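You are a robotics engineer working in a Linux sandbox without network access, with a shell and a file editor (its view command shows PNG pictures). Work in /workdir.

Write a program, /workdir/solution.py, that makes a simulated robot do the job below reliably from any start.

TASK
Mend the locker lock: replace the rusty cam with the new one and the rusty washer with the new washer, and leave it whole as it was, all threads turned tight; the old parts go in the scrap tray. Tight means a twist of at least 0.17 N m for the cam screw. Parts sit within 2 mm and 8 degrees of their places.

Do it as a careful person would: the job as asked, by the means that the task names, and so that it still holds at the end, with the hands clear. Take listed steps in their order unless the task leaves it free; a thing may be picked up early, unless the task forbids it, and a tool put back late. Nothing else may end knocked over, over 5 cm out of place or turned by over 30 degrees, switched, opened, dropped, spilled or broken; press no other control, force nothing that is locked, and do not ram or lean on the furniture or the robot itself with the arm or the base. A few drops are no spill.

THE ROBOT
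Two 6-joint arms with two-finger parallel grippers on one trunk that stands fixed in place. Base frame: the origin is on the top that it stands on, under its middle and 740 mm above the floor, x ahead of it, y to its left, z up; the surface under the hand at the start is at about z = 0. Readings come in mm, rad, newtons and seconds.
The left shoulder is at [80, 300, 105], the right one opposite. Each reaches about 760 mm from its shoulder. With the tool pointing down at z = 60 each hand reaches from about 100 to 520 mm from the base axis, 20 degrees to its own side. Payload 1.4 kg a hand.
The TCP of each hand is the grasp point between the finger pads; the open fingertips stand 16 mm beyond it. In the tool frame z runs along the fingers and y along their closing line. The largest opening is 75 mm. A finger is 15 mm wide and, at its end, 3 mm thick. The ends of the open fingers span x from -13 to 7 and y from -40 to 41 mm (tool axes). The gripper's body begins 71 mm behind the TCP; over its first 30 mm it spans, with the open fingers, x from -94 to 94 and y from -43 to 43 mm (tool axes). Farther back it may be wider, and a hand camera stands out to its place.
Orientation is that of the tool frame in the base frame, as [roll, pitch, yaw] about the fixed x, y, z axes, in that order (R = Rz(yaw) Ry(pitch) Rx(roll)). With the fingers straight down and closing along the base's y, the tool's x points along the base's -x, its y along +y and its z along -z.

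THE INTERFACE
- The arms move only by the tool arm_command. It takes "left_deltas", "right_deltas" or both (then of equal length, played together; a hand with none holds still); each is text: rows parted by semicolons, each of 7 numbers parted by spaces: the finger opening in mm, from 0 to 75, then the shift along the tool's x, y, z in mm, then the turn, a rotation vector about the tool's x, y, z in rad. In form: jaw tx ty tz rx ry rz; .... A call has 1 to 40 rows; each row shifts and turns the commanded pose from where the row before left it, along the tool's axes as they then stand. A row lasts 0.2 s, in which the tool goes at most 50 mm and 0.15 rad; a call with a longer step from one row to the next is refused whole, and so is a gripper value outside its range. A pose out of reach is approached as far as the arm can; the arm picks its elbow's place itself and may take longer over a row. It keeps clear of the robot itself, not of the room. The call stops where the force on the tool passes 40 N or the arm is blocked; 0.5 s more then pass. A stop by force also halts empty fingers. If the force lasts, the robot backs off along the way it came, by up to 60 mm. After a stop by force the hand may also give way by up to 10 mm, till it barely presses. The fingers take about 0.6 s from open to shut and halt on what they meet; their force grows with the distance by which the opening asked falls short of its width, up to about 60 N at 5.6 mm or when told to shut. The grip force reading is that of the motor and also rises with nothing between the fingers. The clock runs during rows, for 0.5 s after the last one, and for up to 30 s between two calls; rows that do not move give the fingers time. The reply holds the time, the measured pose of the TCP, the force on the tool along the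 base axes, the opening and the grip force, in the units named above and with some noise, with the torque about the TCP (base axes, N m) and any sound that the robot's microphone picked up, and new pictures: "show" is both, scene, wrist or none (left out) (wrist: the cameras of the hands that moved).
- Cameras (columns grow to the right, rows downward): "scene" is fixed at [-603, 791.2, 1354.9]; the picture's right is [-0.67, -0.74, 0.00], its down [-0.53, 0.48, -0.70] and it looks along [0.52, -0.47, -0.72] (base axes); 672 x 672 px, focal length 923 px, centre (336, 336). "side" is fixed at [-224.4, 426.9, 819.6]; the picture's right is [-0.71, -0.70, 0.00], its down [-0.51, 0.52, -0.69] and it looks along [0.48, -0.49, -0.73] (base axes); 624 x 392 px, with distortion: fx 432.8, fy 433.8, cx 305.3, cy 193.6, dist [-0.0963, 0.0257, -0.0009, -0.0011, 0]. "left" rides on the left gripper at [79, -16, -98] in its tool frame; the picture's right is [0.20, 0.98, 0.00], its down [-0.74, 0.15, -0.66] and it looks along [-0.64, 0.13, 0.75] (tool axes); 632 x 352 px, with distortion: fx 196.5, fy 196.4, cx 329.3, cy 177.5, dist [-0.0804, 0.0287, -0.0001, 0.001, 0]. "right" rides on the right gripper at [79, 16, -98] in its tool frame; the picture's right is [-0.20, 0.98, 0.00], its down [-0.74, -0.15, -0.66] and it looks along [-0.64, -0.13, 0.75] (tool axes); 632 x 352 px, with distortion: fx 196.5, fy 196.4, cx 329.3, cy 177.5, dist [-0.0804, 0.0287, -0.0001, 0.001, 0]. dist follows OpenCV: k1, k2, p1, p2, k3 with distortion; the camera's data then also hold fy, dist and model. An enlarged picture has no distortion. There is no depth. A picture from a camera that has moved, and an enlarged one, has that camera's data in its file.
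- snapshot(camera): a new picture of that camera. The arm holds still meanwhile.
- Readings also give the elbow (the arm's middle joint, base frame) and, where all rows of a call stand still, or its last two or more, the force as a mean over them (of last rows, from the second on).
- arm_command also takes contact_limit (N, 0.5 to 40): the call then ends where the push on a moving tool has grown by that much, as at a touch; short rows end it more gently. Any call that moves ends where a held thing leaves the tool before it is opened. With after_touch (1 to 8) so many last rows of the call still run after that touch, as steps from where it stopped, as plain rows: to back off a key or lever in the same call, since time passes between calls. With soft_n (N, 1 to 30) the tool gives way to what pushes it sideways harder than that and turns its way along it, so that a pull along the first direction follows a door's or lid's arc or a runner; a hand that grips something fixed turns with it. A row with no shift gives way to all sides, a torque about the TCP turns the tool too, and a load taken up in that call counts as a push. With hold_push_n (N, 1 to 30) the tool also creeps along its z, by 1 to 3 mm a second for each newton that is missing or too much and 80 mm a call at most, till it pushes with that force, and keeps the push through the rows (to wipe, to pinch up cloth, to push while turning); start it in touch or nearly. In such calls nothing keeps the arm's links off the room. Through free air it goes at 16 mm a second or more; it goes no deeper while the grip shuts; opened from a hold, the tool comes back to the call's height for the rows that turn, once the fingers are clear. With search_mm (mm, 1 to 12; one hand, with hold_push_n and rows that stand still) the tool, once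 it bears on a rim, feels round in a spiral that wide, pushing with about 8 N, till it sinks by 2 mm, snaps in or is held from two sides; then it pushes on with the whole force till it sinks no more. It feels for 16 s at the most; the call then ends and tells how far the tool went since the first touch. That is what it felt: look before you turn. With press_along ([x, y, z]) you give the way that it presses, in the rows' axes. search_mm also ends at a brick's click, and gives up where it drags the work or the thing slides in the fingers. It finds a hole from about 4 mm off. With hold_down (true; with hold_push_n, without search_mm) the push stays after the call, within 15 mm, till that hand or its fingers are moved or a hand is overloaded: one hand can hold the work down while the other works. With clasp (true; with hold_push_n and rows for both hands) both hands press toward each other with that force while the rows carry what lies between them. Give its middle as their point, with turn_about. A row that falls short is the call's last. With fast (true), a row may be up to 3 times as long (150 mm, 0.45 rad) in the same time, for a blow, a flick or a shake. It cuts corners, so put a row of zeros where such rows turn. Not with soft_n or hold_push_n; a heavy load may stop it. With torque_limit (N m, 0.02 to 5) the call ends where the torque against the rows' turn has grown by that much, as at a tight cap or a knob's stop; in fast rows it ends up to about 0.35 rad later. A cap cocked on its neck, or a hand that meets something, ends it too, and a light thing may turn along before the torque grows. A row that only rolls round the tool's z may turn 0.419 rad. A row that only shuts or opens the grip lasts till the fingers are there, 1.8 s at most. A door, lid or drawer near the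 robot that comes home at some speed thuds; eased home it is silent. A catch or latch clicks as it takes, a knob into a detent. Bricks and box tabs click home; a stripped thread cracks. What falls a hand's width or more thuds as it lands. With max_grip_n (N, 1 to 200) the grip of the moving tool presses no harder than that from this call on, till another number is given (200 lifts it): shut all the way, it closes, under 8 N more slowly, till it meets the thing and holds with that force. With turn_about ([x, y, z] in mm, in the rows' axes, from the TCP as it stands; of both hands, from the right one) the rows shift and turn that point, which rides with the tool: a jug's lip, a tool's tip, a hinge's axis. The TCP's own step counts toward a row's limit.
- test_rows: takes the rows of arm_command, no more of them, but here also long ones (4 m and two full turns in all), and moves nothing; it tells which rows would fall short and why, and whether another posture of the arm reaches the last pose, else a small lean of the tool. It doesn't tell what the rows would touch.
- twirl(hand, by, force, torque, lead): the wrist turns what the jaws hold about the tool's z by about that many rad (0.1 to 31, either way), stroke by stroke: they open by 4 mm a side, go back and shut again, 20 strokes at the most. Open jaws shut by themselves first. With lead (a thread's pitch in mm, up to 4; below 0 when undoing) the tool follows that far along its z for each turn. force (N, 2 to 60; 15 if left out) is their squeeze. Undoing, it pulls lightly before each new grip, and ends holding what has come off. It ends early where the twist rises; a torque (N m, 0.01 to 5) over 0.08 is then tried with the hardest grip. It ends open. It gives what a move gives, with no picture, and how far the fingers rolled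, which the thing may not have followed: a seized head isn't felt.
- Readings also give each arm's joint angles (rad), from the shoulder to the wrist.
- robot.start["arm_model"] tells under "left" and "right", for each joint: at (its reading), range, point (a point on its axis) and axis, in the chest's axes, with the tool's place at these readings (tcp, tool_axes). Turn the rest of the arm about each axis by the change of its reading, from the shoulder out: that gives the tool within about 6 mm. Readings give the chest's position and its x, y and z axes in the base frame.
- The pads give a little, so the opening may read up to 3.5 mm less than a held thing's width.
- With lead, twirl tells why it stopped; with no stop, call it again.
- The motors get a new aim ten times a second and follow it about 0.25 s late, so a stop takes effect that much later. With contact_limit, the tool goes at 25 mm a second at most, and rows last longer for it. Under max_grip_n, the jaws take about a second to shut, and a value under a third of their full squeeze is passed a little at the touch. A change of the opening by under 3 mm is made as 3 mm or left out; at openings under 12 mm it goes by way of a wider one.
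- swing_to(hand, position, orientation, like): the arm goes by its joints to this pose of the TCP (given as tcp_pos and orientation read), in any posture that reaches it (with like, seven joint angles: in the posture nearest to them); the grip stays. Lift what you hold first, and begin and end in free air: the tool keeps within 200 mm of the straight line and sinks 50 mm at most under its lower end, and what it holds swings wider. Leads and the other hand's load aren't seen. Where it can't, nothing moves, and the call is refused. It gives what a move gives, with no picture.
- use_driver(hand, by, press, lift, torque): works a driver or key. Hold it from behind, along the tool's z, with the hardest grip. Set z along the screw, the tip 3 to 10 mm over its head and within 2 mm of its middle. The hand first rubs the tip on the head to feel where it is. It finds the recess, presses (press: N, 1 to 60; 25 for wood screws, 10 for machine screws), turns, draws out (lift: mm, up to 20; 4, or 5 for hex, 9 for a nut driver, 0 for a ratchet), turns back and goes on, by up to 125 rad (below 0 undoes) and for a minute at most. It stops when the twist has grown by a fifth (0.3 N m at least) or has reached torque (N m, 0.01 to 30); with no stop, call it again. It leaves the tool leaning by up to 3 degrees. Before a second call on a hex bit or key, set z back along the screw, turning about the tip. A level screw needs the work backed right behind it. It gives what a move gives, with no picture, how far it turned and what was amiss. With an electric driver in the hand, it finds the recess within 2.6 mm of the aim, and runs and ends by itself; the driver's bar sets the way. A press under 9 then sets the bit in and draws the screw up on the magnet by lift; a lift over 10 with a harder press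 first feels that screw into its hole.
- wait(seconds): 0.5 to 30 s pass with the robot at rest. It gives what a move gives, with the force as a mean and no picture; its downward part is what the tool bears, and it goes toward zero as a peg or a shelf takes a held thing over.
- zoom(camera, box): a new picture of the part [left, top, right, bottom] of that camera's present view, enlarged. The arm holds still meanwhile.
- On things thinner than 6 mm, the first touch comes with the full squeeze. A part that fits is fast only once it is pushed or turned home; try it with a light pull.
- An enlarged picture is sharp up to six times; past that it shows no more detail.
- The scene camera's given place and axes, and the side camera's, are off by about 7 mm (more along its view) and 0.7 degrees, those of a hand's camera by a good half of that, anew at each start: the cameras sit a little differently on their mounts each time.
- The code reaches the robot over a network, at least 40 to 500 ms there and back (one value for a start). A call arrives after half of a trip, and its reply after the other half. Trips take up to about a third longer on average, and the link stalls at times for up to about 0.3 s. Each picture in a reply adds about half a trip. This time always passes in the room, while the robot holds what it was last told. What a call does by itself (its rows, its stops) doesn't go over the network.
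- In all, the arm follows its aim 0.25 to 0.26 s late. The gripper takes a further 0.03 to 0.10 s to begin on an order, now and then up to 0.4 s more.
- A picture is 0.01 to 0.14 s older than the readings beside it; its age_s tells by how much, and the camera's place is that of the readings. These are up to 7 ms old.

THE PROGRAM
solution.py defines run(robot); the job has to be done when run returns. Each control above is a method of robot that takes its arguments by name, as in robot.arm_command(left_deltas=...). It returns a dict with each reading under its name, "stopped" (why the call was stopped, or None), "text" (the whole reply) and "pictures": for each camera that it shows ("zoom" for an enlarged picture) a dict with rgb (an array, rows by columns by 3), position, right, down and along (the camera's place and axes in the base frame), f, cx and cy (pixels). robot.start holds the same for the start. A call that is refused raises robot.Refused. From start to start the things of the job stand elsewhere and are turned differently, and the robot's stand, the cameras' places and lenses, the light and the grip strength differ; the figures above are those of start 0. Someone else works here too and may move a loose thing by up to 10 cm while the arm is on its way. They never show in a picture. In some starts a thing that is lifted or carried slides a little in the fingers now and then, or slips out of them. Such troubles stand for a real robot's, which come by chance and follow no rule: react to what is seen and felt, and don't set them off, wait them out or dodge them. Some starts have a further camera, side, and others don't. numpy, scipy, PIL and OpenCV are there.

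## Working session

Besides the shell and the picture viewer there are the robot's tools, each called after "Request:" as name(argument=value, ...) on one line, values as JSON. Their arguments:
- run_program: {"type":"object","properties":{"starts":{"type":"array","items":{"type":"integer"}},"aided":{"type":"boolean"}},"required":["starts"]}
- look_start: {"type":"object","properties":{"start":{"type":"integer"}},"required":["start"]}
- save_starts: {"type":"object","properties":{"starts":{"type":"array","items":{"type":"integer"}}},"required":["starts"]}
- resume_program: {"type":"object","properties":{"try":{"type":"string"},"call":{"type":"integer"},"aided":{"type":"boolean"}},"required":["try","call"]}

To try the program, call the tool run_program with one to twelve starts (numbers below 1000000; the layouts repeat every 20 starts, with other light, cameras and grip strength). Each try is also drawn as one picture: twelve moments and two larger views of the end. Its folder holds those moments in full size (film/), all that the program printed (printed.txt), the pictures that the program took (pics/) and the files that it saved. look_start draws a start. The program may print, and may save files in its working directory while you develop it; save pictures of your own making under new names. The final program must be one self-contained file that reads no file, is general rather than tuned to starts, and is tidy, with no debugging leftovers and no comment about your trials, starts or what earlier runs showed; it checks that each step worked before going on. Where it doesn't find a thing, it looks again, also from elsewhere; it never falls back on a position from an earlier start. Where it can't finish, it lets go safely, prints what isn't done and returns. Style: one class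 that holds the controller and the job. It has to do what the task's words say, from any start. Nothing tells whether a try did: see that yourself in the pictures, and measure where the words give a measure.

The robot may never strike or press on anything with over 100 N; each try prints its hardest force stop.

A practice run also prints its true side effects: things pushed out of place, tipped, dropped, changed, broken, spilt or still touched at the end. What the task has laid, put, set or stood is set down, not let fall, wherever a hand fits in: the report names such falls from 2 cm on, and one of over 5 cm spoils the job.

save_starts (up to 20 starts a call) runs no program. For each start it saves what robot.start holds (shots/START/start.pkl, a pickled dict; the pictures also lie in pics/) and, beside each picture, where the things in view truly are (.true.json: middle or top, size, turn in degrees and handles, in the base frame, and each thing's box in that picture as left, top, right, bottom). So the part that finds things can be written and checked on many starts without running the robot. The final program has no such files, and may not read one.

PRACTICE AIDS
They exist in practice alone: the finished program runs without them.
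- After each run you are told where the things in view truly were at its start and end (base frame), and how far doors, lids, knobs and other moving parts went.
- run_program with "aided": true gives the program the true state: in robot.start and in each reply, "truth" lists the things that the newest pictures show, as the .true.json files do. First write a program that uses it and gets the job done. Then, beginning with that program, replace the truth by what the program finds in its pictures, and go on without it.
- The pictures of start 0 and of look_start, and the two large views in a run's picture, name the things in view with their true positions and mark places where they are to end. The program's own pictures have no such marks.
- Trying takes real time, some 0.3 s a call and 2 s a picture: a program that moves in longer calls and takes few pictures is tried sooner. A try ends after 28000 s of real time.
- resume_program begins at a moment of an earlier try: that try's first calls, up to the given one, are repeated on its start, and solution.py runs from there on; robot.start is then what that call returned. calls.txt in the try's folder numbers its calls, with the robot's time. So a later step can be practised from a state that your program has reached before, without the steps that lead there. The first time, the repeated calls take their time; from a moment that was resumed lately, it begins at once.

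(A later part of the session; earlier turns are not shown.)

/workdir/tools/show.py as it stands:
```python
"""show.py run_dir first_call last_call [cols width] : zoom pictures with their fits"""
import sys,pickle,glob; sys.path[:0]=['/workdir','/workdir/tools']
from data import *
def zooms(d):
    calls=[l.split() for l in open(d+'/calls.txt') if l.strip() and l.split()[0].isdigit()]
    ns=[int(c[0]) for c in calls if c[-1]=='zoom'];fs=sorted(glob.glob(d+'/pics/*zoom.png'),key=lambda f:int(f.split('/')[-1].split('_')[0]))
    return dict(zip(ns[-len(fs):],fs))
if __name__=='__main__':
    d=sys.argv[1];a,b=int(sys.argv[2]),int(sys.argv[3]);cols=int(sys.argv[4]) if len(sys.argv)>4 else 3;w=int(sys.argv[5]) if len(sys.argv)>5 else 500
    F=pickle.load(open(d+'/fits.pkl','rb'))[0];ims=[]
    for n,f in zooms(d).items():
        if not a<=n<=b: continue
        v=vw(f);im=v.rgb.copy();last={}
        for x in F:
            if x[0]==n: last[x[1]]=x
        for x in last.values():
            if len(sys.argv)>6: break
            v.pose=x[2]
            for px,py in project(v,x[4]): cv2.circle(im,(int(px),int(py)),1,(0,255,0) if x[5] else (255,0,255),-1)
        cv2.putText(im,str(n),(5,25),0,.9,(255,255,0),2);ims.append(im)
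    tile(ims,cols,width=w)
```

```bash
cd /workdir && sed -n 1290,1700p core.py
```

```text
            inside = np.minimum((np.abs(local[:, :2]) - half).max(1), 0)
            gap = np.maximum(beside + inside, local[:, 2]).min()
            cost += 12 * np.exp(-max(gap, -6) / 3) + 2 * np.exp(-max(gap, 0) / 15) + 5 * max(-6 - gap, 0)
        return cost

    def within_reach(self, hand, pose, slack):
        """Whether the arm takes a pose with so many mm to spare, and without meeting the robot's feet."""
        outward = spin(z=self.bearing(hand, pose[:3, 3]))[:3, 0]
        above = shift(*outward * slack) @ shift(z=HOVER) @ pose
        if not all(self.posture(hand, each, .08)[1] for each in (pose, above)):
            return False
        for away in self.from_feet(hand, pose):
            closer = shift(*away / np.linalg.norm(away) * -slack / 4) @ pose
            way = [*np.linspace(hand.aim, self.overhead(hand, pose), 6)[1:],
                   *(self.posture(hand, shift(z=z) @ closer)[0] for z in (HOVER + 10, 0))]
            probe = Record(command=hand.command, jaw=hand.jaw)
            rows = ";".join(self.row(probe, self.forward(hand, joints)[0]) for joints in way)
            if "fall short" in self.robot.test_rows(**{hand.name + "_deltas": rows})["text"]:
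                return False
        return True

    def best(self, options, slacks):
        """The cheapest option whose poses are all within its hand's reach, or None.

        Among options of a like cost, those with reach to spare go first.
        """
        for slack, option in sorted(product(slacks, options),
                                    key=lambda each: (each[1].cost // RELAY_COST, -each[0], each[1].cost)):
            if all(self.within_reach(option.hand, pose, slack) for pose in option.poses[::-1]):
                return Record(**vars(option), slack=slack)
        return None

    def grips(self, hand, name, toll=0):
        """The ways for a hand to take a part. A new part that can't be fitted so must be taken twice."""
        shape, part, obstacles = THINGS[name][0], self.places[name], self.obstacles(hand, name)
        seats = [self.lock_for(hand) @ spin(z=yaw) for yaw in range(0, 360, shape.period)]
        mounted, new = self.on_lock(part), name in NEW_PARTS
        depth = (MOUNTED[name] if mounted and not new else shape).depth + 1.2 * (tilt_of(part) > 10)
        stances = [(lean, 0) for lean in LEANS] + STEEP_GRIPS * (not mounted)
        for (heading, offset, width, cost), (lean, short) in product(shape.grips, stances):
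            grip = shift(offset, 0, -depth) @ spin(z=heading) @ shift(-short) @ reaching(0, lean)
            pose = part @ grip
            more, play = min((self.awkwardness(hand, pose, width + play, obstacles) + 14 / play, play)
                             for play in (14, 7))
            cost += more + mounted * (lean / 7.5) ** 2 + 3 * short
            option = partial(Record, hand=hand, grip=grip, width=width, opening=width + play)
            if cost < HOPELESS:
                yield option(cost=toll + cost + RELAY_COST * new, poses=[pose])
            if cost < HOPELESS and new and lean in LEANS:
                costs = [self.awkwardness(hand, seat @ grip, width, ()) + 3 * (lean / 15) ** 4 for seat in seats]
                yield option(cost=toll + cost + min(costs), poses=[pose, seats[np.argmin(costs)] @ grip])

    def drops(self, hand, place, middle=(0, 0, 16)):
        """The ways to lay a part, whose middle is given in the tool frame, in the tray or on the board."""
        obstacles = [(inverse(shift(*top)), np.zeros(2), radius) for top, _, _, radius in MAST]
        taken = self.laid + [self.places[name][:3, 3] for name in NEW_PARTS]
        for spot, turn, lean in product(SPOTS[place], (-80, -40, 0, 40, 80), LEANS):
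            point = apply(self.places[place], spot)
            pose = shift(*point) @ reaching(self.bearing(hand, point) + turn, lean)
            pose = shift(*(point - apply(pose, middle))[:2]) @ pose
            crowded = sum(8 * np.exp(-np.linalg.norm((point - other)[:2]) / 30) for other in taken)
            yield Record(cost=self.awkwardness(hand, pose, 40, obstacles) + crowded + abs(spot[1]) / 12,
                         hand=hand, poses=[pose], point=point)

    def choose_grip(self, name):
        """The best grip of either hand. The right one may have to put the screw away, which counts."""
        options = []
        for hand in self.hands:
            if hand.held and self.plan_heading(self.at_block) is None:
                continue
            toll = PARKING_COST * bool(hand.held)
            if name in NEW_PARTS:
                toll += PARKING_COST * (hand.lock is None)
            else:
                drop = self.best(self.drops(hand, "tray"), (15,))
                toll += RELAY_COST if drop is None else drop.cost
            options += self.grips(hand, name, toll)
        plan = self.best(options, (15, 4))
        if plan is None:
            raise Unfinished(f"the {name} is out of reach")
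        return plan

    # -- carrying parts

    def see_held(self, hand, also=None):
        """Measure the held plate anew. Gives its pose, None if it is gone, and the picture."""
        held = hand.held
        shape, guess = THINGS[held.name][0], hand.pose @ held.pose
        middle = apply(guess, (*shape.face.mean(0), 0))
        if also is None:
            view = self.look(hand, middle - (0, 0, 6), 58)
        else:
            view = self.look(hand, (middle + also) / 2, 76)
        if hand.width < held.width - 6:
            return None, view
        guess = hand.pose @ held.pose
        pose = measure(view, shape, [guess], least=.75, reach=1.2, slack=(3, 3, 3, 6, 6, 6))
        if pose is None:
            ranked = candidates(view, shape, None, guess, 8, (-12, 0, 12))
            starts = [each @ spin(*tilt) for _, each in ranked for tilt in ((0, 0), *arc(16)[:-1:12])]
            starts += [hand.pose @ shift(z=15) @ spin(y=pivot) @ shift(z=-15) @ held.pose
                       for pivot in range(-48, 49, 12)]
            pose = measure(view, shape, starts)
        if pose is not None:
            held.pose = inverse(hand.pose) @ pose
        return pose, view

    def pick(self, plan, name):
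        """Take a cam or washer by its rim. Tells whether it is in the fingers."""
        hand = plan.hand
        self.make_room(hand)
        self.travel(hand, shift(z=HOVER + 10) @ plan.poses[0], jaw=60)
        if self.locate(hand, name, self.places[name], 40) is None:
            return False
        if np.linalg.norm((self.places[name] - self.places["board"])[:2, 3]) < 130:
            self.locate(hand, "board", self.places["board"], 40)
        self.see_door(hand, self.places[name])
        plan = self.best(self.grips(hand, name), (min(8, plan.slack), 0))
        if plan is None:
            return False
        above = shift(z=HOVER) @ plan.poses[0]
        if np.linalg.norm(self.miss(hand.command, above)[3:]) > .5:
            self.travel(hand, above)
            if self.locate(hand, name, self.places[name], 15) is None:
                return False
        self.glide(hand, shift(z=18) @ self.places[name] @ plan.grip, jaw=plan.opening)
        for height, play, tries in ((7, 1.5, 12), (.8, .7, 8), (0, .45, 7)):
            if height == 0:
                self.set_jaw(hand, plan.width + 5)
            part = self.locate(hand, name, self.places[name], 7)
            if part is None or not self.trim(hand, part @ shift(z=height) @ plan.grip, (1, 1, play, 1.5), tries,
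                                             learn=height > 1):
                self.failed.append(plan.poses[0])
                return False
        if hand.lock is None and name in OLD_PARTS and not self.failed:
            hand.lock = part @ shift(z=3 * (name == "rusty washer"))
        self.set_jaw(hand, 0, max_grip_n=PLATE_GRIP)
        if -6 < hand.width - plan.width < 1.5:
            hand.held = Record(name=name, width=plan.width, pose=inverse(plan.grip))
            if tilt_of(plan.grip) > max(LEANS) + 1:
                self.play(hand, self.line(hand, hand.pose @ shift(z=-HOVER), step=6, start=hand.joints))
            self.rise(hand, HOVER)
            if self.holds(hand):
                return True
        self.failed.append(plan.poses[0])
        self.let_go(hand, plan.opening)
        return False

    def fetch(self, name):
        """Get a cam or washer into the fingers of the better hand. Gives that hand."""
        for _ in range(10):
            plan = self.choose_grip(name)
            if plan.hand.held:
                self.park_screw()
                continue
            try:
                if self.pick(plan, name):
                    return plan.hand
            except Unfinished:
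                self.failed.append(plan.poses[0])
            self.find(plan.hand, name)
        raise Unfinished(f"the {name} can't be picked up")

    def lay_down(self, hand, place):
        """Lay the held part in the tray or on the board. Tells whether it got there."""
        middle = apply(hand.held.pose, (*THINGS[hand.held.name][0].face.mean(0), 0))
        for _ in range(4):
            plan, known = self.best(self.drops(hand, place, middle), (15, 4)), self.places[place]
            if plan is None:
                return False
            self.make_room(hand)
            self.travel(hand, shift(z=70) @ plan.poses[0])
            seen = self.locate(hand, place, known, 40)
            if seen is None:
                self.find(hand, place)
            elif np.linalg.norm((seen - known)[:2, 3]) < 40:
                plan = self.best(self.drops(hand, place, middle), (5, 0)) or plan
                break
        else:
            raise Unfinished(f"the {place} isn't to be seen from close by")
        self.glide(hand, shift(z=62) @ plan.poses[0])
        if not self.holds(hand):
            return False
        self.play(hand, self.line(hand, shift(z=-8) @ plan.poses[0], step=8))
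        arrived = self.holds(hand)
        self.laid.append(plan.point)
        self.let_go(hand, hand.held.width + 10)
        return arrived

    def in_tray(self, name):
        local = inverse(self.places["tray"]) @ self.places[name]
        return abs(local[0, 3]) < 62 and abs(local[1, 3]) < 52 and local[2, 3] < -5

    def regain(self, hand, name):
        """Set aside a part that the hand couldn't deliver, or let it be lost, and find it again."""
        if self.holds(hand) and not self.lay_down(hand, "board") and self.holds(hand):
            raise Unfinished(f"there is no place for the {name}")
        hand.held = None
        self.set_jaw(hand, 60)
        self.find(hand, name)

    # -- seating a plate

    @staticmethod
    def holding_at(hand, pose):
        """The tool pose that puts the held thing at a pose."""
        return pose @ inverse(hand.held.pose)

    def plan_seating(self, hand, shape):
        """Choose among the turns in which the held plate fits the spindle. Tells whether one will do."""
        lock, part = self.lock_for(hand), hand.held.pose
        poses = [lock @ spin(z=yaw) @ inverse(part) for yaw in range(0, 360, shape.period)]
        for pose in sorted(poses, key=lambda each: self.awkwardness(hand, each, 30, ())):
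            if tilt_of(pose) < max(LEANS) + 5 and self.within_reach(hand, pose, 0):
                hand.held.pose = inverse(pose) @ lock
                return True
        return False

    def see_beneath(self, hand, also=None):
        """Measure the held plate. Gives its pose or None, and the picture of what shows past it."""
        part, view = self.see_held(hand, also)
        if part is not None:
            view.screens.append(plate_screen(view, part, THINGS[hand.held.name][0].outline))
        return part, view

    @staticmethod
    def see_spindle(view, shape, guess):
        """The pose of the spindle's end, by what shows in the held plate's hole and past its rim, or None.

        Under a washer too little shows to tell the height, so the guess has to give that.
        """
        lock, play = (LOCK_WITH_WASHER, 1) if shape is CAM else (BARE_LOCK, .01)
        starts = [guess @ shift(x, y) for x, y in product((-3, 0, 3), repeat=2)]
        for each in (SPINDLE, lock):
            starts += [pose for _, pose in candidates(view, each, None, guess, 7, (-3, 0, 3), (0, -2 * play))[:3]]
        return measure(view, lock, starts, share=.1, slack=(3, 3, play, .3, .3, 1.5), reach=1.2)

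    def steer_on(self, hand, shape, lock):
        """Nudge the held plate about on the spindle's end until it sinks. Gives the lock as last seen."""
        before, blind = np.inf, 0
        for _ in range(14):
            part, view = self.see_beneath(hand)
            if part is None or blind > 4 or (height := (inverse(lock) @ part)[2, 3]) < .7:
                break
            end = lock if shape is CAM else lock @ shift(z=min(height - ON_SPINDLE, 1))
            seen, aside = self.see_spindle(view, shape, end), np.inf
            blind = blind + 1 if seen is None else 0
            if seen is not None:
                lock, end = seen @ inverse(end) @ lock, seen
                aside, height = np.linalg.norm((inverse(lock) @ part)[:2, 3]), (inverse(lock) @ part)[2, 3]
            if max(aside, before) < .45 and height < ON_SPINDLE:
                break
            stuck = max(.7, .75 * before) < aside
            before = np.inf if stuck else aside
            goal = end @ shift(z=ON_SPINDLE + (.4 if stuck else -1.1))
            self.trim(hand, self.holding_at(hand, goal), (.15, .15, .45, 2), 1, False, hand.held.pose)
        return lock

    def press_home(self, hand, depth):
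        """Push the held plate down. Tells whether the square then keeps it from turning and shows in its hole."""
        pressed, yaws = shift(z=-13 - depth) @ hand.pose @ hand.held.pose, []
        self.play(hand, self.line(hand, self.holding_at(hand, pressed), step=3, start=hand.joints))
        for turn in (-12, 12, 2):
            self.play(hand, self.line(hand, self.holding_at(hand, pressed @ spin(z=turn))))
            yaws.append(yaw_of(inverse(pressed) @ hand.pose @ hand.held.pose))
        part, view = self.see_held(hand)
        if part is None or yaws[1] - yaws[0] > 19:
            return False
        tips = apply(inverse(hand.held.pose), [(-4.2, 0, 16), (7, 0, 16)])[:, 2].min()
        spindle = part @ shift(z=depth or min(0, tips + 3))
        bore = search(view, BORE, spindle, 2, yaws=(0,), heights=(0,), least=.5, slack=(2, 2, *[.01] * 4))
        return bore is not None and np.linalg.norm((inverse(spindle) @ bore)[:2, 3]) < .9

    def see_lock(self, hand, lock):
        """Measure the lock past the held plate. None if either isn't to be seen."""
        cam = THINGS[hand.held.name][0] is CAM
        radius = 30 if hand.lock is None else 12
        for clear in (22, -22, 0) if cam and hand.held.pose[0, 0] > .5 else (0, 18, -18):
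            self.glide(hand, self.holding_at(hand, lock @ shift(0, clear, 40)))
            part, view = self.see_beneath(hand, apply(lock, (0, 0, -8 if cam else -20)))
            if part is None:
                return None
            seen = search(view, LOCK_WITH_WASHER if cam else BARE_LOCK, lock, radius, yaws=(0,),
                          heights=np.linspace(-radius, radius, 3) / 4, least=.5,
                          slack=np.array([4, 4, 2, 1, 1, 1.5]) * radius / 12)
            if seen is not None:
                return seen
        return None

    def seat(self, hand):
        """Put the held plate on the spindle. Tells whether it lies there."""
        shape = THINGS[hand.held.name][0]
        lock = self.lock_for(hand)
        if not self.plan_seating(hand, shape):
            return False
        self.travel(hand, self.holding_at(hand, shift(z=40) @ lock))
        for _ in range(3):
            lock = self.see_lock(hand, lock)
            if lock is None:
                return False
            for _ in range(2):
                self.glide(hand, self.holding_at(hand, lock @ shift(z=14)))
                for height, tolerance, tries in ((5, (.6, .6, 1, 1), 6), (2.5, (.4, .4, .5, 2), 1)):
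                    goal = self.holding_at(hand, lock @ shift(z=height))
                    self.trim(hand, goal, tolerance, tries, tries > 1, hand.held.pose)
                lock = self.steer_on(hand, shape, lock)
                if self.press_home(hand, 3 * (shape is WASHER)):
                    self.let_go(hand, hand.held.width + 12)
                    return True
                blocked = (inverse(lock) @ hand.pose @ hand.held.pose)[2, 3]
                lock = lock @ shift(z=np.clip(blocked + 1 - ON_SPINDLE, -3, 3))
                self.rise(hand, 20)
                if not self.holds(hand):
                    return False
        return False

    # -- the job

    def get_ready(self):
        names = ["tray", "new cam", "new washer", "board", "lock"]
        for hand in self.hands:
            self.make_room(hand)
            self.calibrate(hand)
            names = self.spot(hand, names)
        if names:
            self.survey(names, self.right)
        self.map_lock()

    def scrap(self, name):
        """Take an old part off the lock and lay it in the tray."""
        known = self.right.lock if self.left.lock is None else self.left.lock
        self.places[name] = known @ shift(z=-3 * (name == "rusty washer"))
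        for _ in range(5):
            hand = self.fetch(name)
            if self.lay_down(hand, "tray"):
                self.find(hand, "tray")
            else:
                self.regain(hand, name)
            if self.in_tray(name):
                return
        raise Unfinished(f"the {name} doesn't get into the tray")

    def fit_new(self, name):
        """Put a new part on the spindle."""
        for _ in range(5):
            hand = self.fetch(name)
            if self.seat(hand):
                return
            self.regain(hand, name)
        raise Unfinished(f"the {name} doesn't go onto the spindle")

    def put_screw_back(self):
        if self.screw_parked:
            self.take_screw()
        self.start_thread()
        self.screw_in(5.5)

    def inspect(self):
        """See that the new cam lies as the old one did, under a screw that is down."""
        heading = np.median(list(self.ring))
        self.play(self.right, self.orbit(self.lock_at, heading, 22), jaw=50)
        cam = self.see_cam(self.lock_at(heading), 5, 0)[0]
        if cam is None or abs(yaw_of(inverse(self.lock_at(heading)) @ cam)) > 8:
            raise Unfinished("the cam doesn't lie as it did")

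    def withdraw(self):
        """Set down whatever is still held and take both hands out of the way."""
        for hand in sorted(self.hands, key=lambda each: each.pose[1, 3] * each.side):
            with suppress(Unfinished, self.robot.Refused):
                if self.holds(hand) and hand.held.name == "screw":
                    self.park_screw()
                elif self.holds(hand):
                    self.lay_down(hand, "board")
            with suppress(Unfinished, self.robot.Refused):
                if self.holds(hand):
                    self.play(hand, self.line(hand, shift(z=-hand.pose[2, 3]) @ hand.pose), contact_limit=6)
                self.set_jaw(hand, max(hand.width + 10, 24))
                self.park(hand)

    def run(self):
        steps = [("find the parts", self.get_ready),
                 ("take the screw out", self.unscrew),
                 *[(f"scrap the {name}", partial(self.scrap, name)) for name in OLD_PARTS],
                 *[(f"fit the {name}", partial(self.fit_new, name)) for name in NEW_PARTS],
                 ("put the screw back and tighten it", self.put_screw_back),
                 ("check the lock", self.inspect)]
        try:
            while steps:
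                self.failed = []
                steps[0][1]()
                steps.pop(0)
            print("Done: the lock is mended and the old parts are in the tray.")
        except (Unfinished, self.robot.Refused) as trouble:
            print(f"Stopped, as {trouble}. Not done: {'; '.join(name for name, _ in steps)}.")
        self.withdraw()


def run(robot):
    LockRepair(robot).run()
```

```bash
cd /workdir && ls -la --time-style=full-iso runs/063_start139 runs/063_start133 | head -40; cat tools/sum.sh tools/seg.sh; cat tools/dev.py
```

```text
runs/063_start133:
total 2756
drwxr-xr-x   4 agent agent    4096 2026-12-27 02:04:55.158713885 +0000 .
drwxr-xr-x 129 agent agent    4096 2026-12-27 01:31:09.646804848 +0000 ..
-rw-r--r--   1 agent agent   17570 1970-01-01 00:00:00.000000000 +0000 calls.txt
drwxr-xr-x   2 agent agent    4096 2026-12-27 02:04:55.018713891 +0000 film
-rw-r--r--   1 agent agent  997963 1970-01-01 00:00:00.000000000 +0000 film.png
-rw-r--r--   1 agent agent    6650 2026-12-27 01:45:51.030765266 +0000 fit_new_new_cam.pkl
-rw-r--r--   1 agent agent    6520 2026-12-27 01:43:53.205772559 +0000 fit_new_new_washer.pkl
-rw-r--r--   1 agent agent 1549436 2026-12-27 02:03:54.246716620 +0000 fits.pkl
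-rw-r--r--   1 agent agent    5804 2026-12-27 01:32:17.766642537 +0000 get_ready.pkl
-rw-r--r--   1 agent agent   42590 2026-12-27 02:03:54.238716621 +0000 log.txt
-rw-r--r--   1 agent agent    6144 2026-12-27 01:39:33.120768123 +0000 park_screw.pkl
drwxr-xr-x   2 agent agent   16384 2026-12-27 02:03:43.892946752 +0000 pics
-rw-r--r--   1 agent agent      60 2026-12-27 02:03:44.322717066 +0000 printed.txt
-rw-r--r--   1 agent agent    6199 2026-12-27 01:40:36.111206241 +0000 scrap_rusty_cam.pkl
-rw-r--r--   1 agent agent    6429 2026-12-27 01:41:51.069579968 +0000 scrap_rusty_washer.pkl
-rw-r--r--   1 agent agent   91278 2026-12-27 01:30:40.303842627 +0000 solution.py
-rw-r--r--   1 agent agent    7132 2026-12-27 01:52:26.095277440 +0000 start_thread.pkl
-rw-r--r--   1 agent agent    7311 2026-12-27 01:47:59.167502407 +0000 take_screw.pkl
-rw-r--r--   1 agent agent    5989 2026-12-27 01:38:37.830465917 +0000 unscrew.pkl

runs/063_start139:
total 2136
drwxr-xr-x   4 agent agent   4096 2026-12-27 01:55:41.890738732 +0000 .
drwxr-xr-x 129 agent agent   4096 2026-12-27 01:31:09.646804848 +0000 ..
-rw-r--r--   1 agent agent  11192 1970-01-01 00:00:00.000000000 +0000 calls.txt
drwxr-xr-x   2 agent agent   4096 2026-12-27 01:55:41.814738735 +0000 film
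-rw-r--r--   1 agent agent 992448 1970-01-01 00:00:00.000000000 +0000 film.png
-rw-r--r--   1 agent agent   6668 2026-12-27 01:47:51.228511052 +0000 fit_new_new_cam.pkl
-rw-r--r--   1 agent agent   6988 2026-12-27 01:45:56.162765036 +0000 fit_new_new_washer.pkl
-rw-r--r--   1 agent agent 957097 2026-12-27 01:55:00.866740574 +0000 fits.pkl
-rw-r--r--   1 agent agent   5804 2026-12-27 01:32:08.641966946 +0000 get_ready.pkl
-rw-r--r--   1 agent agent  24167 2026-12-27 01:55:00.862740574 +0000 log.txt
-rw-r--r--   1 agent agent   6911 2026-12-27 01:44:27.689147441 +0000 park_screw.pkl
drwxr-xr-x   2 agent agent  12288 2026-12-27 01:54:52.758364210 +0000 pics
-rw-r--r--   1 agent agent     60 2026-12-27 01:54:53.194740919 +0000 printed.txt
-rw-r--r--   1 agent agent   6537 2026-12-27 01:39:51.684674570 +0000 scrap_rusty_cam.pkl
-rw-r--r--   1 agent agent   6767 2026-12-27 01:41:31.465909757 +0000 scrap_rusty_washer.pkl
-rw-r--r--   1 agent agent  91278 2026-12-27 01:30:44.046929539 +0000 solution.py
#!/bin/bash
# sum.sh RUN : one block per start with marks and troubles
for d in /workdir/runs/$1_start*; do echo "== ${d##*start}: $(tail -1 $d/printed.txt | cut -c1-150) [$(tail -1 $d/calls.txt)]"
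grep -a "MARK" $d/log.txt | awk '{printf "%s:%s ", $3,$1}' | sed 's/scrap_rusty_/r/g; s/fit_new_new_/n/g; s/_screw//g; s/get_ready/rdy/; s/start_thread/thr/'; echo
grep -a "UNFIN\|STOP\|SOUND\|> False\|regain\|survey" $d/log.txt | grep -av "torque" | cut -c1-110 | head -${2:-8}; done
#!/bin/bash
awk -v a=$2 -v b=$3 '$1>=a && $1<=b' /workdir/runs/$1/log.txt | cut -c1-${4:-130} | sed 's/np.float64//g; s/  */ /g'
import sys,pickle,glob,os,traceback; sys.path.insert(0,'/workdir')
import core
from core import *
np.set_printoptions(precision=2,suppress=True,linewidth=200)
LOG=open('log.txt','w')
def log(*a): print(*a,file=LOG,flush=True)
class Counted:
    def __init__(s,robot,n=0): s.r=robot;s.n=n;s.start=robot.start;s.Refused=robot.Refused;s.last=robot.start;s.truth={}
    def __getattr__(s,name):
        f=getattr(s.r,name)
        def call(**kw):
            r=f(**kw);s.n+=1
            if 'time_s' in r: s.last=r
            for t in r.get('truth',[]): s.truth[t['name']]=t
            if r.get('stopped'): log(s.n,'STOP',r['stopped'][:110])
            for l in r.get('text','').split('\n'):
                if 'sound' in l or 'heard' in l or 'out of reach' in l: log(s.n,'SOUND',l[:170])
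            return r
        return call
NAMES={id(v):k for k,v in vars(core).items() if isinstance(v,Record)}
FITS=[];CUR=[None]
_measure=core.measure
def measure(view,shape,starts,colour=None,least=.55,**o):
    got=[];_fit=core.fit
    def fit(*a,**k): got.append(_fit(*a,**k));return got[-1]
    core.fit=fit
    try: r=_measure(view,shape,starts,colour,least,**o)
    finally: core.fit=_fit
    b=max(got,key=lambda f:f.score);J=CUR[0];n=NAMES.get(id(shape),'?')
    FITS.append((view.n,n,view.pose,b.pose,apply(b.pose,shown_edges(view,shape,b.pose)[:,:3]),r is not None))
    log(view.n,'  fit',n,'OK' if r is not None else 'NO',f'{b.score:.2f} {b.share:.2f}',b.pose[:3,3],f'yaw {yaw_of(b.pose):.1f}',np.degrees(b.pose[:2,2]).round(1))
    return r
core.measure=measure
class Dev(LockRepair):
    def __init__(s,robot,resume=None):
        CUR[0]=s;s.nudges=[]
        if resume is None: super().__init__(Counted(robot))
        else:
            d=pickle.load(open(resume,'rb'));n=d.pop('n');s.__dict__.update(d);s.robot=Counted(robot,n);s.nudges=[]
            for h in s.hands: h.limits=np.array(pickle.load(open('/workdir/shots/0/start.pkl','rb'))['arm_model'][h.name]['range'])[JOINTS]+(.015,-.015)
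    def mark(s,name):
        d={k:v for k,v in s.__dict__.items() if k not in('robot','nudges')};d['n']=s.robot.n
        pickle.dump(d,open(name+'.pkl','wb'));log(s.robot.n,'MARK',name,s.robot.last['time_s'])
    def look(s,*a,**k):
        v=super().look(*a,**k);v.n=s.robot.n;return v
    def nudge(s,hand,step,learn=True):
        q=hand.joints;b=hand.breakaway.copy();r=super().nudge(hand,step,learn);s.nudges.append((hand.name,step,hand.joints-q,b,learn));return r
    def trim(s,hand,goal,*a,**k):
        n=s.robot.n;P=k.get('point',FINGERTIPS);e0=s.miss(hand.pose@P,goal@P);r=super().trim(hand,goal,*a,**k);e=s.miss(hand.pose@P,goal@P)
        if k.get('tries',1)==0: return r
        log(s.robot.n,'  trim',r,s.robot.n-n,e0[:3].round(1),'->',e[:3],np.degrees(e[3:]).round(1));return r
    def say(s,*a):
        log(s.robot.n,*a)
    def true(s,*names):
        return [(n,s.robot.truth[n]['centre'],s.robot.truth[n]['yaw'],s.robot.truth[n]['tilt']) for n in names if n in s.robot.truth]
    def done(s): pickle.dump((FITS,s.nudges),open('fits.pkl','wb'))
def traced(name):
    def f(s,*a,**k):
        r=getattr(LockRepair,name)(s,*a,**k)
        log(s.robot.n,name,[x if isinstance(x,(str,int)) else round(x,2) if isinstance(x,float) else getattr(x,'name','.') for x in a],'->',r if isinstance(r,(str,bool,float,int,np.bool_)) else '','w',s.left.width,s.right.width,'t',s.robot.last['time_s']);return r
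    setattr(Dev,name,f)
for n in ('calibrate','map_lock','pick','lay_down','let_go','seat','lower_screw','start_thread','screw_in','tighten','find','regain','survey','pinch_head','upend','withdraw','in_tray'): traced(n)
def marked(name):
    def f(s,*a):
        r=getattr(LockRepair,name)(s,*a);s.mark('_'.join([name,*a]).replace(' ','_'));return r
    setattr(Dev,name,f)
for n in ('get_ready','unscrew','scrap','fit_new','park_screw','take_screw','start_thread'): marked(n)
def twist(s,turn,*a,**k):
    h=s.right;r=LockRepair.twist(s,turn,*a,**k)
    log(s.robot.n,'  twist',turn,k,'did',round(r.turned,1),'rise',round(r.rise,1),'w',h.width,s.robot.last['right_ft_torque'][2],s.robot.last['right_grasp_force'],'RESISTED' if r.resisted else '');return r
Dev.twist=twist
def see_screw(s,*a):
    r=LockRepair.see_screw(s,*a);log(s.robot.n,'  screw height',round(r[1],2),s.true('cam screw','new cam'));return r
Dev.see_screw=see_screw
def follow_hole(s,shape,g):
    r=LockRepair.follow_hole(s,shape,g);h=s.right;f=r@spin(z=s.heading(h,h.pose)-yaw_of(r));log(s.robot.n,'  tip',(inverse(f)@h.pose@h.held.pose@SCREW_TIP)[:3,3].round(1));return r
Dev.follow_hole=follow_hole
def steer_on(s,hand,shape,lock):
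    n=s.robot.n;s.steer=[];s._h=hand;lock=LockRepair.steer_on(s,hand,shape,lock)
    log(s.robot.n,'  steer',hand.name,round(tilt_of(hand.pose)),(s.robot.n-n+1)//2,' '.join(s.steer),'z',round((inverse(lock)@hand.pose@hand.held.pose)[2,3],1),s.true(hand.held.name));return lock
Dev.steer_on=steer_on
def see_spindle(J,view,shape,guess):
    r=LockRepair.see_spindle(view,shape,guess);h=J._h;p=h.pose@h.held.pose
    J.steer.append('none' if r is None else '%.1f,%.1f,%.1f'%tuple((inverse(r@spin(z=J.heading(h,h.pose)-yaw_of(r)))@p)[:3,3]))
    return r
Dev.see_spindle=see_spindle
def press_home(s,hand,depth):
    ys=[];_play=s.play
    def play(*a,**k): r=_play(*a,**k);ys.append(round(yaw_of(hand.pose),1));return r
    s.play=play
    try: r=LockRepair.press_home(s,hand,depth)
    finally: del s.play
    log(s.robot.n,'press_home',r,ys,s.true(hand.held.name),s.robot.last[hand.name+'_wrist_force'],'t',s.robot.last['time_s']);return r
Dev.press_home=press_home
def best(s,options,slacks):
    p=LockRepair.best(s,options,slacks)
    if p is None or hasattr(p,'grip'): log(s.robot.n,'  plan',p and f"{p.hand.name} cost {p.cost:.1f} h{wrap(yaw_of(p.grip)+180)%360:.0f} l{tilt_of(p.grip):.0f} open {p.opening} slack {p.slack}")
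    return p
Dev.best=best
_sr=core.search_red
def search_red(view,shape,guess):
    r=_sr(view,shape,guess);log(view.n,'  red',None if r is None else (r[:3,3].round(1),round(yaw_of(r))))
    p=guess if r is None else r;FITS.append((view.n,'TRAY',view.pose,p,apply(p,shown_edges(view,shape,p)[:,:3]),r is not None));return r
core.search_red=search_red
_U=core.Unfinished
_U.__init__=lambda s,*a:(Exception.__init__(s,*a),log('UNFINISHED',*a,[f.name for f in traceback.extract_stack()[-8:-1]]))[0]
def go(robot,body,resume=None):
    J=Dev(robot,resume)
    try: body(J)
    except Exception: print(traceback.format_exc()[-700:])
    finally: J.done()
```

```bash
cd /workdir && wc -l runs/063_start126/log.txt && grep -an "" runs/063_start126/log.txt | cut -c1-170 | tail -120
```

```text
311 runs/063_start126/log.txt
192:270   fit BARE_LOCK OK 0.70 0.43 [ 300.6  -188.6    60.35] yaw 93.1 [-0.9  1.1]
193:271   trim True 1 [-0.8  1.2 -1.1] -> [-0.58  0.92 -0.94] [ 1.1 -1.2  0.4]
194:272   fit WASHER OK 0.90 0.59 [ 301.39 -189.28   63.27] yaw 92.9 [0.2 2.1]
195:272   fit BARE_LOCK OK 0.74 0.43 [ 300.46 -188.21   60.43] yaw 93.4 [-1.   1.1]
196:273   trim True 1 [-0.9  1.2  0.4] -> [-0.19  1.26 -0.1 ] [ 0.8 -1.2  0.7]
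197:274   fit WASHER OK 0.90 0.59 [ 300.43 -189.01   63.9 ] yaw 92.7 [0.3 1.8]
198:274   fit BARE_LOCK OK 0.64 0.41 [ 300.01 -188.19   61.08] yaw 93.0 [-1.   1.2]
199:275   trim True 1 [-0.4  0.9 -1.1] -> [-0.42  1.09 -0.67] [ 0.4 -1.5  0.5]
200:276   fit WASHER OK 0.89 0.59 [ 300.03 -188.99   63.87] yaw 92.6 [0.5 1.6]
201:276   fit BARE_LOCK OK 0.66 0.40 [ 300.16 -189.08   61.07] yaw 93.0 [-1.1  1. ]
202:277   trim True 1 [ 0.1 -0.  -1.1] -> [-0.24  0.23 -0.6 ] [ 0.7 -1.6  0.4]
203:278   fit WASHER OK 0.88 0.58 [ 300.   -189.05   63.77] yaw 92.6 [0.6 1.7]
204:278   fit BARE_LOCK OK 0.68 0.40 [ 300.24 -189.13   60.98] yaw 93.0 [-1.2  1. ]
205:279   trim True 1 [ 0.3 -0.  -1.1] -> [ 0.01 -0.01  0.11] [ 0.8 -1.9  0.4]
206:280   fit WASHER OK 0.86 0.59 [ 300.09 -188.93   62.76] yaw 92.7 [0.7 1.7]
207:280   fit BARE_LOCK OK 0.74 0.43 [ 301.24 -189.1    59.98] yaw 93.0 [-0.9  1. ]
208:281   trim True 1 [ 1.1 -0.1  0.5] -> [0.53 0.25 0.51] [ 0.9 -1.5  0.1]
209:282   fit WASHER OK 0.86 0.59 [ 300.7  -189.1    62.84] yaw 92.8 [0.6 1.9]
210:282   fit BARE_LOCK OK 0.72 0.43 [ 301.4  -188.99   60.04] yaw 93.2 [-0.9  1. ]
211:283   trim True 1 [ 0.7  0.2 -1.1] -> [0.79 0.06 0.47] [ 1.  -1.7  0.3]
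212:284   fit WASHER OK 0.86 0.59 [ 300.68 -189.03   61.43] yaw 93.1 [0.7 2. ]
213:284   fit BARE_LOCK OK 0.57 0.42 [ 302.29 -188.93   58.65] yaw 93.2 [-0.9  1. ]
214:285   trim True 1 [1.6 0.2 0.5] -> [ 1.04 -0.03  0.27] [ 1.1 -1.5  0.2]
215:286   fit WASHER OK 0.84 0.59 [ 300.86 -188.55   61.71] yaw 93.1 [0.7 2. ]
216:286   fit BARE_LOCK OK 0.62 0.42 [ 301.62 -188.47   58.94] yaw 93.4 [-0.8  0.9]
217:287   trim True 1 [ 0.8  0.1 -1. ] -> [0.59 0.54 0.46] [ 1.4 -1.7  0.5]
218:288   fit WASHER OK 0.84 0.59 [ 301.06 -188.81   60.13] yaw 93.1 [0.9 2.2]
219:288   steer right 17 10 0.8,-1.2,2.8 0.9,-1.2,2.8 0.4,-0.9,2.8 -0.1,0.0,2.8 -0.2,0.0,2.8 -1.1,0.2,2.8 -0.7,-0.1,2.8 -1.6,-0.1,2.8 -0.7,-0.1,2.8 z -0.0 []
220:293   fit WASHER NO 0.30 0.54 [ 301.55 -188.73   55.33] yaw 93.2 [1.5 7. ]
221:293   fit WASHER OK 0.74 0.57 [ 300.94 -188.49   56.98] yaw 92.9 [0.1 0.8]
222:293   fit BORE OK 0.85 1.00 [ 300.58 -188.53   59.98] yaw 92.9 [0.1 0.8]
223:293 press_home True [np.float64(-177.6), np.float64(173.0), np.float64(-168.5), np.float64(-173.2)] [] [-1.0, -1.3, 7.7] t 502.2
224:296 let_go ['right', 44] ->  w 60.0 43.7 t 506.5
225:296 seat ['right'] -> True w 60.0 43.7 t 506.5
226:296 MARK fit_new_new_washer 506.5
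227:297   plan right cost 10.9 h270 l0 open 59 slack 15
228:299   fit CAM OK 0.87 0.71 [137.37 -74.35  21.05] yaw 122.8 [ 0.4 -0.7]
229:300   fit BOARD OK 0.86 0.64 [171.57 -81.2    8.46] yaw 122.9 [ 0.1 -0.4]
230:301   plan right cost 10.5 h0 l0 open 38 slack 8
231:303   fit CAM OK 0.92 0.61 [137.96 -71.92  21.39] yaw 122.9 [ 0.3 -1.1]
232:305   fit CAM OK 0.89 0.64 [139.45 -73.11  21.39] yaw 122.9 [ 0.1 -1.1]
233:309   trim True 4 [  1.6   0.  -10. ] -> [-0.26  0.33 -0.99] [ 0.9 -0.8 -0. ]
234:310   fit CAM OK 0.89 0.64 [139.49 -73.15  21.42] yaw 122.8 [ 0.2 -1.1]
235:312   trim True 2 [ 0.6  0.  -6.9] -> [-0.4   0.17 -0.65] [ 1.1 -0.8  0.1]
236:314   fit CAM OK 0.91 0.64 [139.29 -73.42  21.35] yaw 122.9 [ 0.3 -1. ]
237:316   trim True 2 [ 0.3 -0.4 -1.3] -> [ 0.86  0.23 -0.42] [ 1.1 -0.6  0.1]
238:318 pick ['.', 'new cam'] -> True w 60.0 22.6 t 534.9
239:321   fit CAM OK 0.79 0.51 [ 301.72 -190.05   97.18] yaw 90.1 [-0.3 -0.1]
240:321   fit LOCK_WITH_WASHER OK 0.77 0.60 [ 303.35 -186.22   59.41] yaw 92.7 [-0.3 -0.7]
241:327   trim True 5 [ 1.2  0.7 -8.1] -> [0.25 0.41 0.71] [ 0.4 -0.8  0.2]
242:328   trim True 1 [ 0.3  0.4 -1.8] -> [ 0.67  0.98 -0.19] [ 0.5 -1.2  0.2]
243:329   fit CAM OK 0.84 0.52 [ 302.21 -186.56   61.82] yaw 92.5 [ 0.9 -0.1]
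244:329   fit LOCK_WITH_WASHER OK 0.70 0.41 [ 302.96 -186.97   59.66] yaw 93.0 [-0.3 -0.6]
245:330   trim True 1 [ 0.8 -0.4 -0.5] -> [-0.56  0.1  -0.72] [ 0.5 -1.1 -0.4]
246:331   fit CAM OK 0.82 0.52 [ 302.97 -186.59   61.62] yaw 93.3 [ 1.  -0.1]
247:331   fit LOCK_WITH_WASHER OK 0.73 0.40 [ 303.03 -186.91   59.43] yaw 92.5 [-0.3 -0.5]
248:332   trim True 1 [ 0.1 -0.3 -0.5] -> [-0.04 -0.2  -0.32] [ 0.4 -1.3 -0.7]
249:333   fit CAM OK 0.80 0.51 [ 302.56 -186.34   61.24] yaw 93.1 [ 1.4 -0. ]
250:333   fit LOCK_WITH_WASHER OK 0.70 0.42 [ 302.81 -186.46   59.55] yaw 92.5 [-0.3 -0.4]
251:333   steer right 2 3 0.5,0.7,2.2 0.3,0.0,2.2 0.2,0.2,1.7 z 1.7 []
252:338   fit CAM OK 0.82 0.50 [ 302.22 -185.77   58.63] yaw 93.9 [-0.  -0.3]
253:338   fit BORE OK 0.97 1.00 [ 302.58 -186.09   58.63] yaw 93.9 [-0.  -0.3]
254:338 press_home True [np.float64(-84.2), np.float64(-93.2), np.float64(-75.7), np.float64(-80.1)] [] [-1.4, -1.2, 7.7] t 563.5
255:341 let_go ['right', 36] ->  w 60.0 35.7 t 567.0
256:341 seat ['right'] -> True w 60.0 35.7 t 567.0
257:341 MARK fit_new_new_cam 567.0
258:343   fit BOARD OK 0.87 0.59 [174.38 -80.3    7.28] yaw 123.0 [ 0.3 -1.1]
259:346   fit LOOSE_SCREW OK 0.88 0.68 [201.93 -63.11  20.12] yaw 123.6 [ 0.4 -2.7]
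260:346 find ['right', 'screw'] ->  w 60.0 23.8 t 573.1
261:348   fit LOOSE_SCREW OK 0.80 0.68 [203.4  -61.01  19.01] yaw 123.7 [ 0.7 -2.7]
262:350   trim True 1 [ 0.1  0.9 -9.5] -> [-0.61 -0.48  0.76] [ 1.2 -0.6 -0. ]
263:351   fit LOOSE_SCREW OK 0.69 0.69 [202.88 -62.78  19.96] yaw 129.0 [ 0.9 -2.9]
264:354   trim True 3 [-0.2 -2.6 -8.3] -> [ 0.01 -1.07 -0.38] [ 2.1 -1.2  0.2]
265:355   fit LOOSE_SCREW OK 0.67 0.70 [202.05 -62.62  20.42] yaw 125.6 [ 1.3 -2.8]
266:357   trim True 2 [ 0.3 -1.3 -7.8] -> [ 1.19 -0.91 -0.12] [ 1.9 -1.1 -0.3]
267:360   trim True 1 [ 0.9 -0.4  0.8] -> [ 0.35 -0.48 -0.52] [ 1.8 -0.9  0.1]
268:361 pinch_head ['.', np.float64(118.69)] -> True w 60.0 9.1 t 592.0
269:362 MARK take_screw 593.6
270:365   fit HELD_SCREW NO 0.41 0.33 [ 302.32 -184.6    88.78] yaw 130.7 [-2.   1.3]
271:365   fit HELD_SCREW NO 0.46 0.17 [ 302.05 -183.85   87.85] yaw 131.2 [ 16.4 -23.5]
272:365 lower_screw ['.', '.', np.float64(130.69)] -> False w 60.0 9.1 t 600.5
273:369   fit HELD_SCREW NO 0.40 0.35 [ 303.16 -186.02   90.15] yaw 130.4 [-11.1  13. ]
274:369   fit HELD_SCREW NO 0.41 0.17 [ 302.44 -183.85   89.31] yaw 130.9 [ 17.4 -22.3]
275:369 lower_screw ['.', '.', np.float64(130.69)] -> False w 60.0 8.9 t 609.4
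276:373   fit HELD_SCREW NO 0.38 0.27 [ 300.23 -182.06   87.71] yaw 130.6 [-8.4  9.6]
277:373   fit HELD_SCREW NO 0.43 0.17 [ 302.54 -184.17   87.12] yaw 131.1 [ 16.1 -23.9]
278:373 lower_screw ['.', '.', np.float64(130.69)] -> False w 60.0 8.9 t 618.3
279:377   fit HELD_SCREW NO 0.40 0.26 [ 300.36 -182.26   87.05] yaw 130.6 [ 0.3 -0.1]
280:377   fit HELD_SCREW NO 0.43 0.34 [ 302.27 -184.36   85.58] yaw 130.6 [-2.1  3. ]
281:377 lower_screw ['.', '.', np.float64(130.69)] -> False w 60.0 8.9 t 627.5
282:381   fit HELD_SCREW NO 0.42 0.27 [ 299.95 -183.41   87.54] yaw 130.5 [-4.3  5.1]
283:381   fit HELD_SCREW NO 0.41 0.17 [ 301.26 -185.1    86.59] yaw 130.4 [ 19.  -20.5]
284:381 lower_screw ['.', '.', np.float64(130.69)] -> False w 60.0 8.9 t 636.6
285:385   fit HELD_SCREW NO 0.44 0.33 [ 302.68 -185.53   87.73] yaw 130.5 [-1.9  2.6]
286:385   fit HELD_SCREW NO 0.42 0.17 [ 302.45 -184.98   86.94] yaw 130.9 [ 15.6 -23.8]
287:385 lower_screw ['.', '.', np.float64(130.69)] -> False w 60.0 8.9 t 645.9
288:UNFINISHED the screw's thread doesn't catch ['run', 'go', '<lambda>', 'run', 'put_screw_back', 'f', 'start_thread']
289:388   fit BOARD OK 0.89 0.56 [175.29 -81.88   7.2 ] yaw 122.6 [ 0.4 -0.8]
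290:390   fit HELD_SCREW NO 0.42 0.35 [203.   -69.    47.81] yaw 119.0 [-8.2 16.3]
291:390   fit HELD_SCREW NO 0.43 0.35 [202.65 -68.05  46.09] yaw 119.1 [-8.1 16.8]
292:390 lower_screw ['.', '.', np.float64(118.83)] -> False w 60.0 8.9 t 656.9
293:393   fit BOARD OK 0.89 0.57 [175.77 -86.98   7.37] yaw 122.2 [-0.1 -0.2]
294:395   fit HELD_SCREW NO 0.43 0.27 [202.12 -70.88  48.24] yaw 13.3 [-20.4  -4.9]
295:395   fit HELD_SCREW NO 0.46 0.24 [203.08 -70.39  47.05] yaw 13.1 [-22.3  -9.4]
296:395 lower_screw ['.', '.', np.float64(13.46)] -> False w 60.0 8.9 t 669.5
297:398   fit BOARD OK 0.87 0.50 [172.66 -85.51   8.86] yaw 122.4 [ 0.  -1.1]
298:400   fit HELD_SCREW NO 0.41 0.34 [198.5  -68.4   52.44] yaw -47.0 [ 2.  -3.6]
299:400   fit HELD_SCREW NO 0.41 0.40 [197.1  -67.1   51.15] yaw -46.9 [ 3.8 -9.8]
300:400 lower_screw ['.', '.', np.float64(-47.2)] -> False w 60.0 8.9 t 681.2
301:403   fit BOARD OK 0.91 0.58 [175.79 -84.8    7.29] yaw 122.9 [ 0.1 -0.8]
302:405   fit HELD_SCREW NO 0.39 0.34 [200.45 -71.22  47.18] yaw 58.6 [10.2 16.8]
303:405   fit HELD_SCREW NO 0.42 0.28 [203.25 -67.68  45.26] yaw 58.6 [ 8.9 17.1]
304:405 lower_screw ['.', '.', np.float64(58.51)] -> False w 60.0 8.9 t 693.7
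305:408   fit BOARD OK 0.90 0.57 [174.6  -81.03   7.44] yaw 122.8 [ 0.3 -1.2]
306:410   fit HELD_SCREW NO 0.40 0.25 [200.61 -63.58  48.06] yaw 133.1 [ 1.5 -1.8]
307:410   fit HELD_SCREW NO 0.40 0.26 [200.19 -62.72  46.53] yaw 133.1 [ 1.2 -1.6]
308:410 lower_screw ['.', '.', np.float64(133.09)] -> False w 60.0 8.9 t 705.4
309:UNFINISHED the screw doesn't go into the block ['go', '<lambda>', 'run', 'f', 'withdraw', 'f', 'park_screw']
310:412 STOP stopped in row 4 (right hand): the force on the tool changed by as much as was asked; the commanded pose now l
311:418 withdraw [] ->  w 69.9 23.9 t 723.0
```

```bash
cd /workdir && cat tools/pick.py; python3 tools/pick.py 063_start126 2 800 351 355 365 385 395 400; grep -a "HELD_SCREW\|pinch_head" runs/063_start126/log.txt | head -40 | cut -c1-120
```

```text
"""pick.py run cols width n n n ... : chosen zoom pictures with their fits"""
import sys,pickle; sys.path[:0]=['/workdir','/workdir/tools']
from data import *
from show import zooms
d='/workdir/runs/'+sys.argv[1];F=pickle.load(open(d+'/fits.pkl','rb'))[0];Z=zooms(d);ims=[]
for n in map(int,sys.argv[4:]):
    v=vw(Z[n]);im=v.rgb.copy();last={}
    for x in F:
        if x[0]==n: last[x[1]]=x
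    for x in last.values():
        v.pose=x[2]
        for px,py in project(v,x[4])[::2]: cv2.circle(im,(int(px),int(py)),1,(0,255,0) if x[5] else (255,0,255),-1)
    cv2.putText(im,str(n),(5,25),0,.9,(255,255,0),2);ims.append(im)
tile(ims,int(sys.argv[2]),width=int(sys.argv[3]))
45 pinch_head ['.', np.float64(-79.31)] -> True w 60.0 9.1 t 59.9
55 pinch_head ['.', np.float64(-79.31)] -> True w 60.0 9.1 t 81.7
64 pinch_head ['.', np.float64(-79.31)] -> True w 60.0 9.3 t 102.2
74 pinch_head ['.', np.float64(-79.31)] -> True w 60.0 9.3 t 124.4
82 pinch_head ['.', np.float64(-79.31)] -> True w 60.0 9.1 t 143.3
91 pinch_head ['.', np.float64(-79.31)] -> True w 60.0 9.3 t 163.8
99 pinch_head ['.', np.float64(-79.31)] -> True w 60.0 9.1 t 182.7
113 pinch_head ['.', np.float64(-79.31)] -> True w 60.0 8.9 t 209.3
120 pinch_head ['.', np.float64(-79.31)] -> True w 60.0 9.3 t 227.5
128 pinch_head ['.', np.float64(-79.31)] -> True w 60.0 9.3 t 246.2
135 pinch_head ['.', np.float64(-79.31)] -> True w 60.0 9.1 t 264.5
143 pinch_head ['.', np.float64(-79.31)] -> True w 60.0 9.3 t 283.5
149   fit HELD_SCREW OK 0.73 0.34 [202.36 -66.22  49.05] yaw 119.0 [0.1 0.4]
151   fit HELD_SCREW OK 0.69 0.34 [201.92 -66.6   39.9 ] yaw 119.2 [ 0.1 -1.2]
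361 pinch_head ['.', np.float64(118.69)] -> True w 60.0 9.1 t 592.0
365   fit HELD_SCREW NO 0.41 0.33 [ 302.32 -184.6    88.78] yaw 130.7 [-2.   1.3]
365   fit HELD_SCREW NO 0.46 0.17 [ 302.05 -183.85   87.85] yaw 131.2 [ 16.4 -23.5]
369   fit HELD_SCREW NO 0.40 0.35 [ 303.16 -186.02   90.15] yaw 130.4 [-11.1  13. ]
369   fit HELD_SCREW NO 0.41 0.17 [ 302.44 -183.85   89.31] yaw 130.9 [ 17.4 -22.3]
373   fit HELD_SCREW NO 0.38 0.27 [ 300.23 -182.06   87.71] yaw 130.6 [-8.4  9.6]
373   fit HELD_SCREW NO 0.43 0.17 [ 302.54 -184.17   87.12] yaw 131.1 [ 16.1 -23.9]
377   fit HELD_SCREW NO 0.40 0.26 [ 300.36 -182.26   87.05] yaw 130.6 [ 0.3 -0.1]
377   fit HELD_SCREW NO 0.43 0.34 [ 302.27 -184.36   85.58] yaw 130.6 [-2.1  3. ]
381   fit HELD_SCREW NO 0.42 0.27 [ 299.95 -183.41   87.54] yaw 130.5 [-4.3  5.1]
381   fit HELD_SCREW NO 0.41 0.17 [ 301.26 -185.1    86.59] yaw 130.4 [ 19.  -20.5]
385   fit HELD_SCREW NO 0.44 0.33 [ 302.68 -185.53   87.73] yaw 130.5 [-1.9  2.6]
385   fit HELD_SCREW NO 0.42 0.17 [ 302.45 -184.98   86.94] yaw 130.9 [ 15.6 -23.8]
390   fit HELD_SCREW NO 0.42 0.35 [203.   -69.    47.81] yaw 119.0 [-8.2 16.3]
390   fit HELD_SCREW NO 0.43 0.35 [202.65 -68.05  46.09] yaw 119.1 [-8.1 16.8]
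395   fit HELD_SCREW NO 0.43 0.27 [202.12 -70.88  48.24] yaw 13.3 [-20.4  -4.9]
395   fit HELD_SCREW NO 0.46 0.24 [203.08 -70.39  47.05] yaw 13.1 [-22.3  -9.4]
400   fit HELD_SCREW NO 0.41 0.34 [198.5  -68.4   52.44] yaw -47.0 [ 2.  -3.6]
400   fit HELD_SCREW NO 0.41 0.40 [197.1  -67.1   51.15] yaw -46.9 [ 3.8 -9.8]
405   fit HELD_SCREW NO 0.39 0.34 [200.45 -71.22  47.18] yaw 58.6 [10.2 16.8]
405   fit HELD_SCREW NO 0.42 0.28 [203.25 -67.68  45.26] yaw 58.6 [ 8.9 17.1]
410   fit HELD_SCREW NO 0.40 0.25 [200.61 -63.58  48.06] yaw 133.1 [ 1.5 -1.8]
410   fit HELD_SCREW NO 0.40 0.26 [200.19 -62.72  46.53] yaw 133.1 [ 1.2 -1.6]
```

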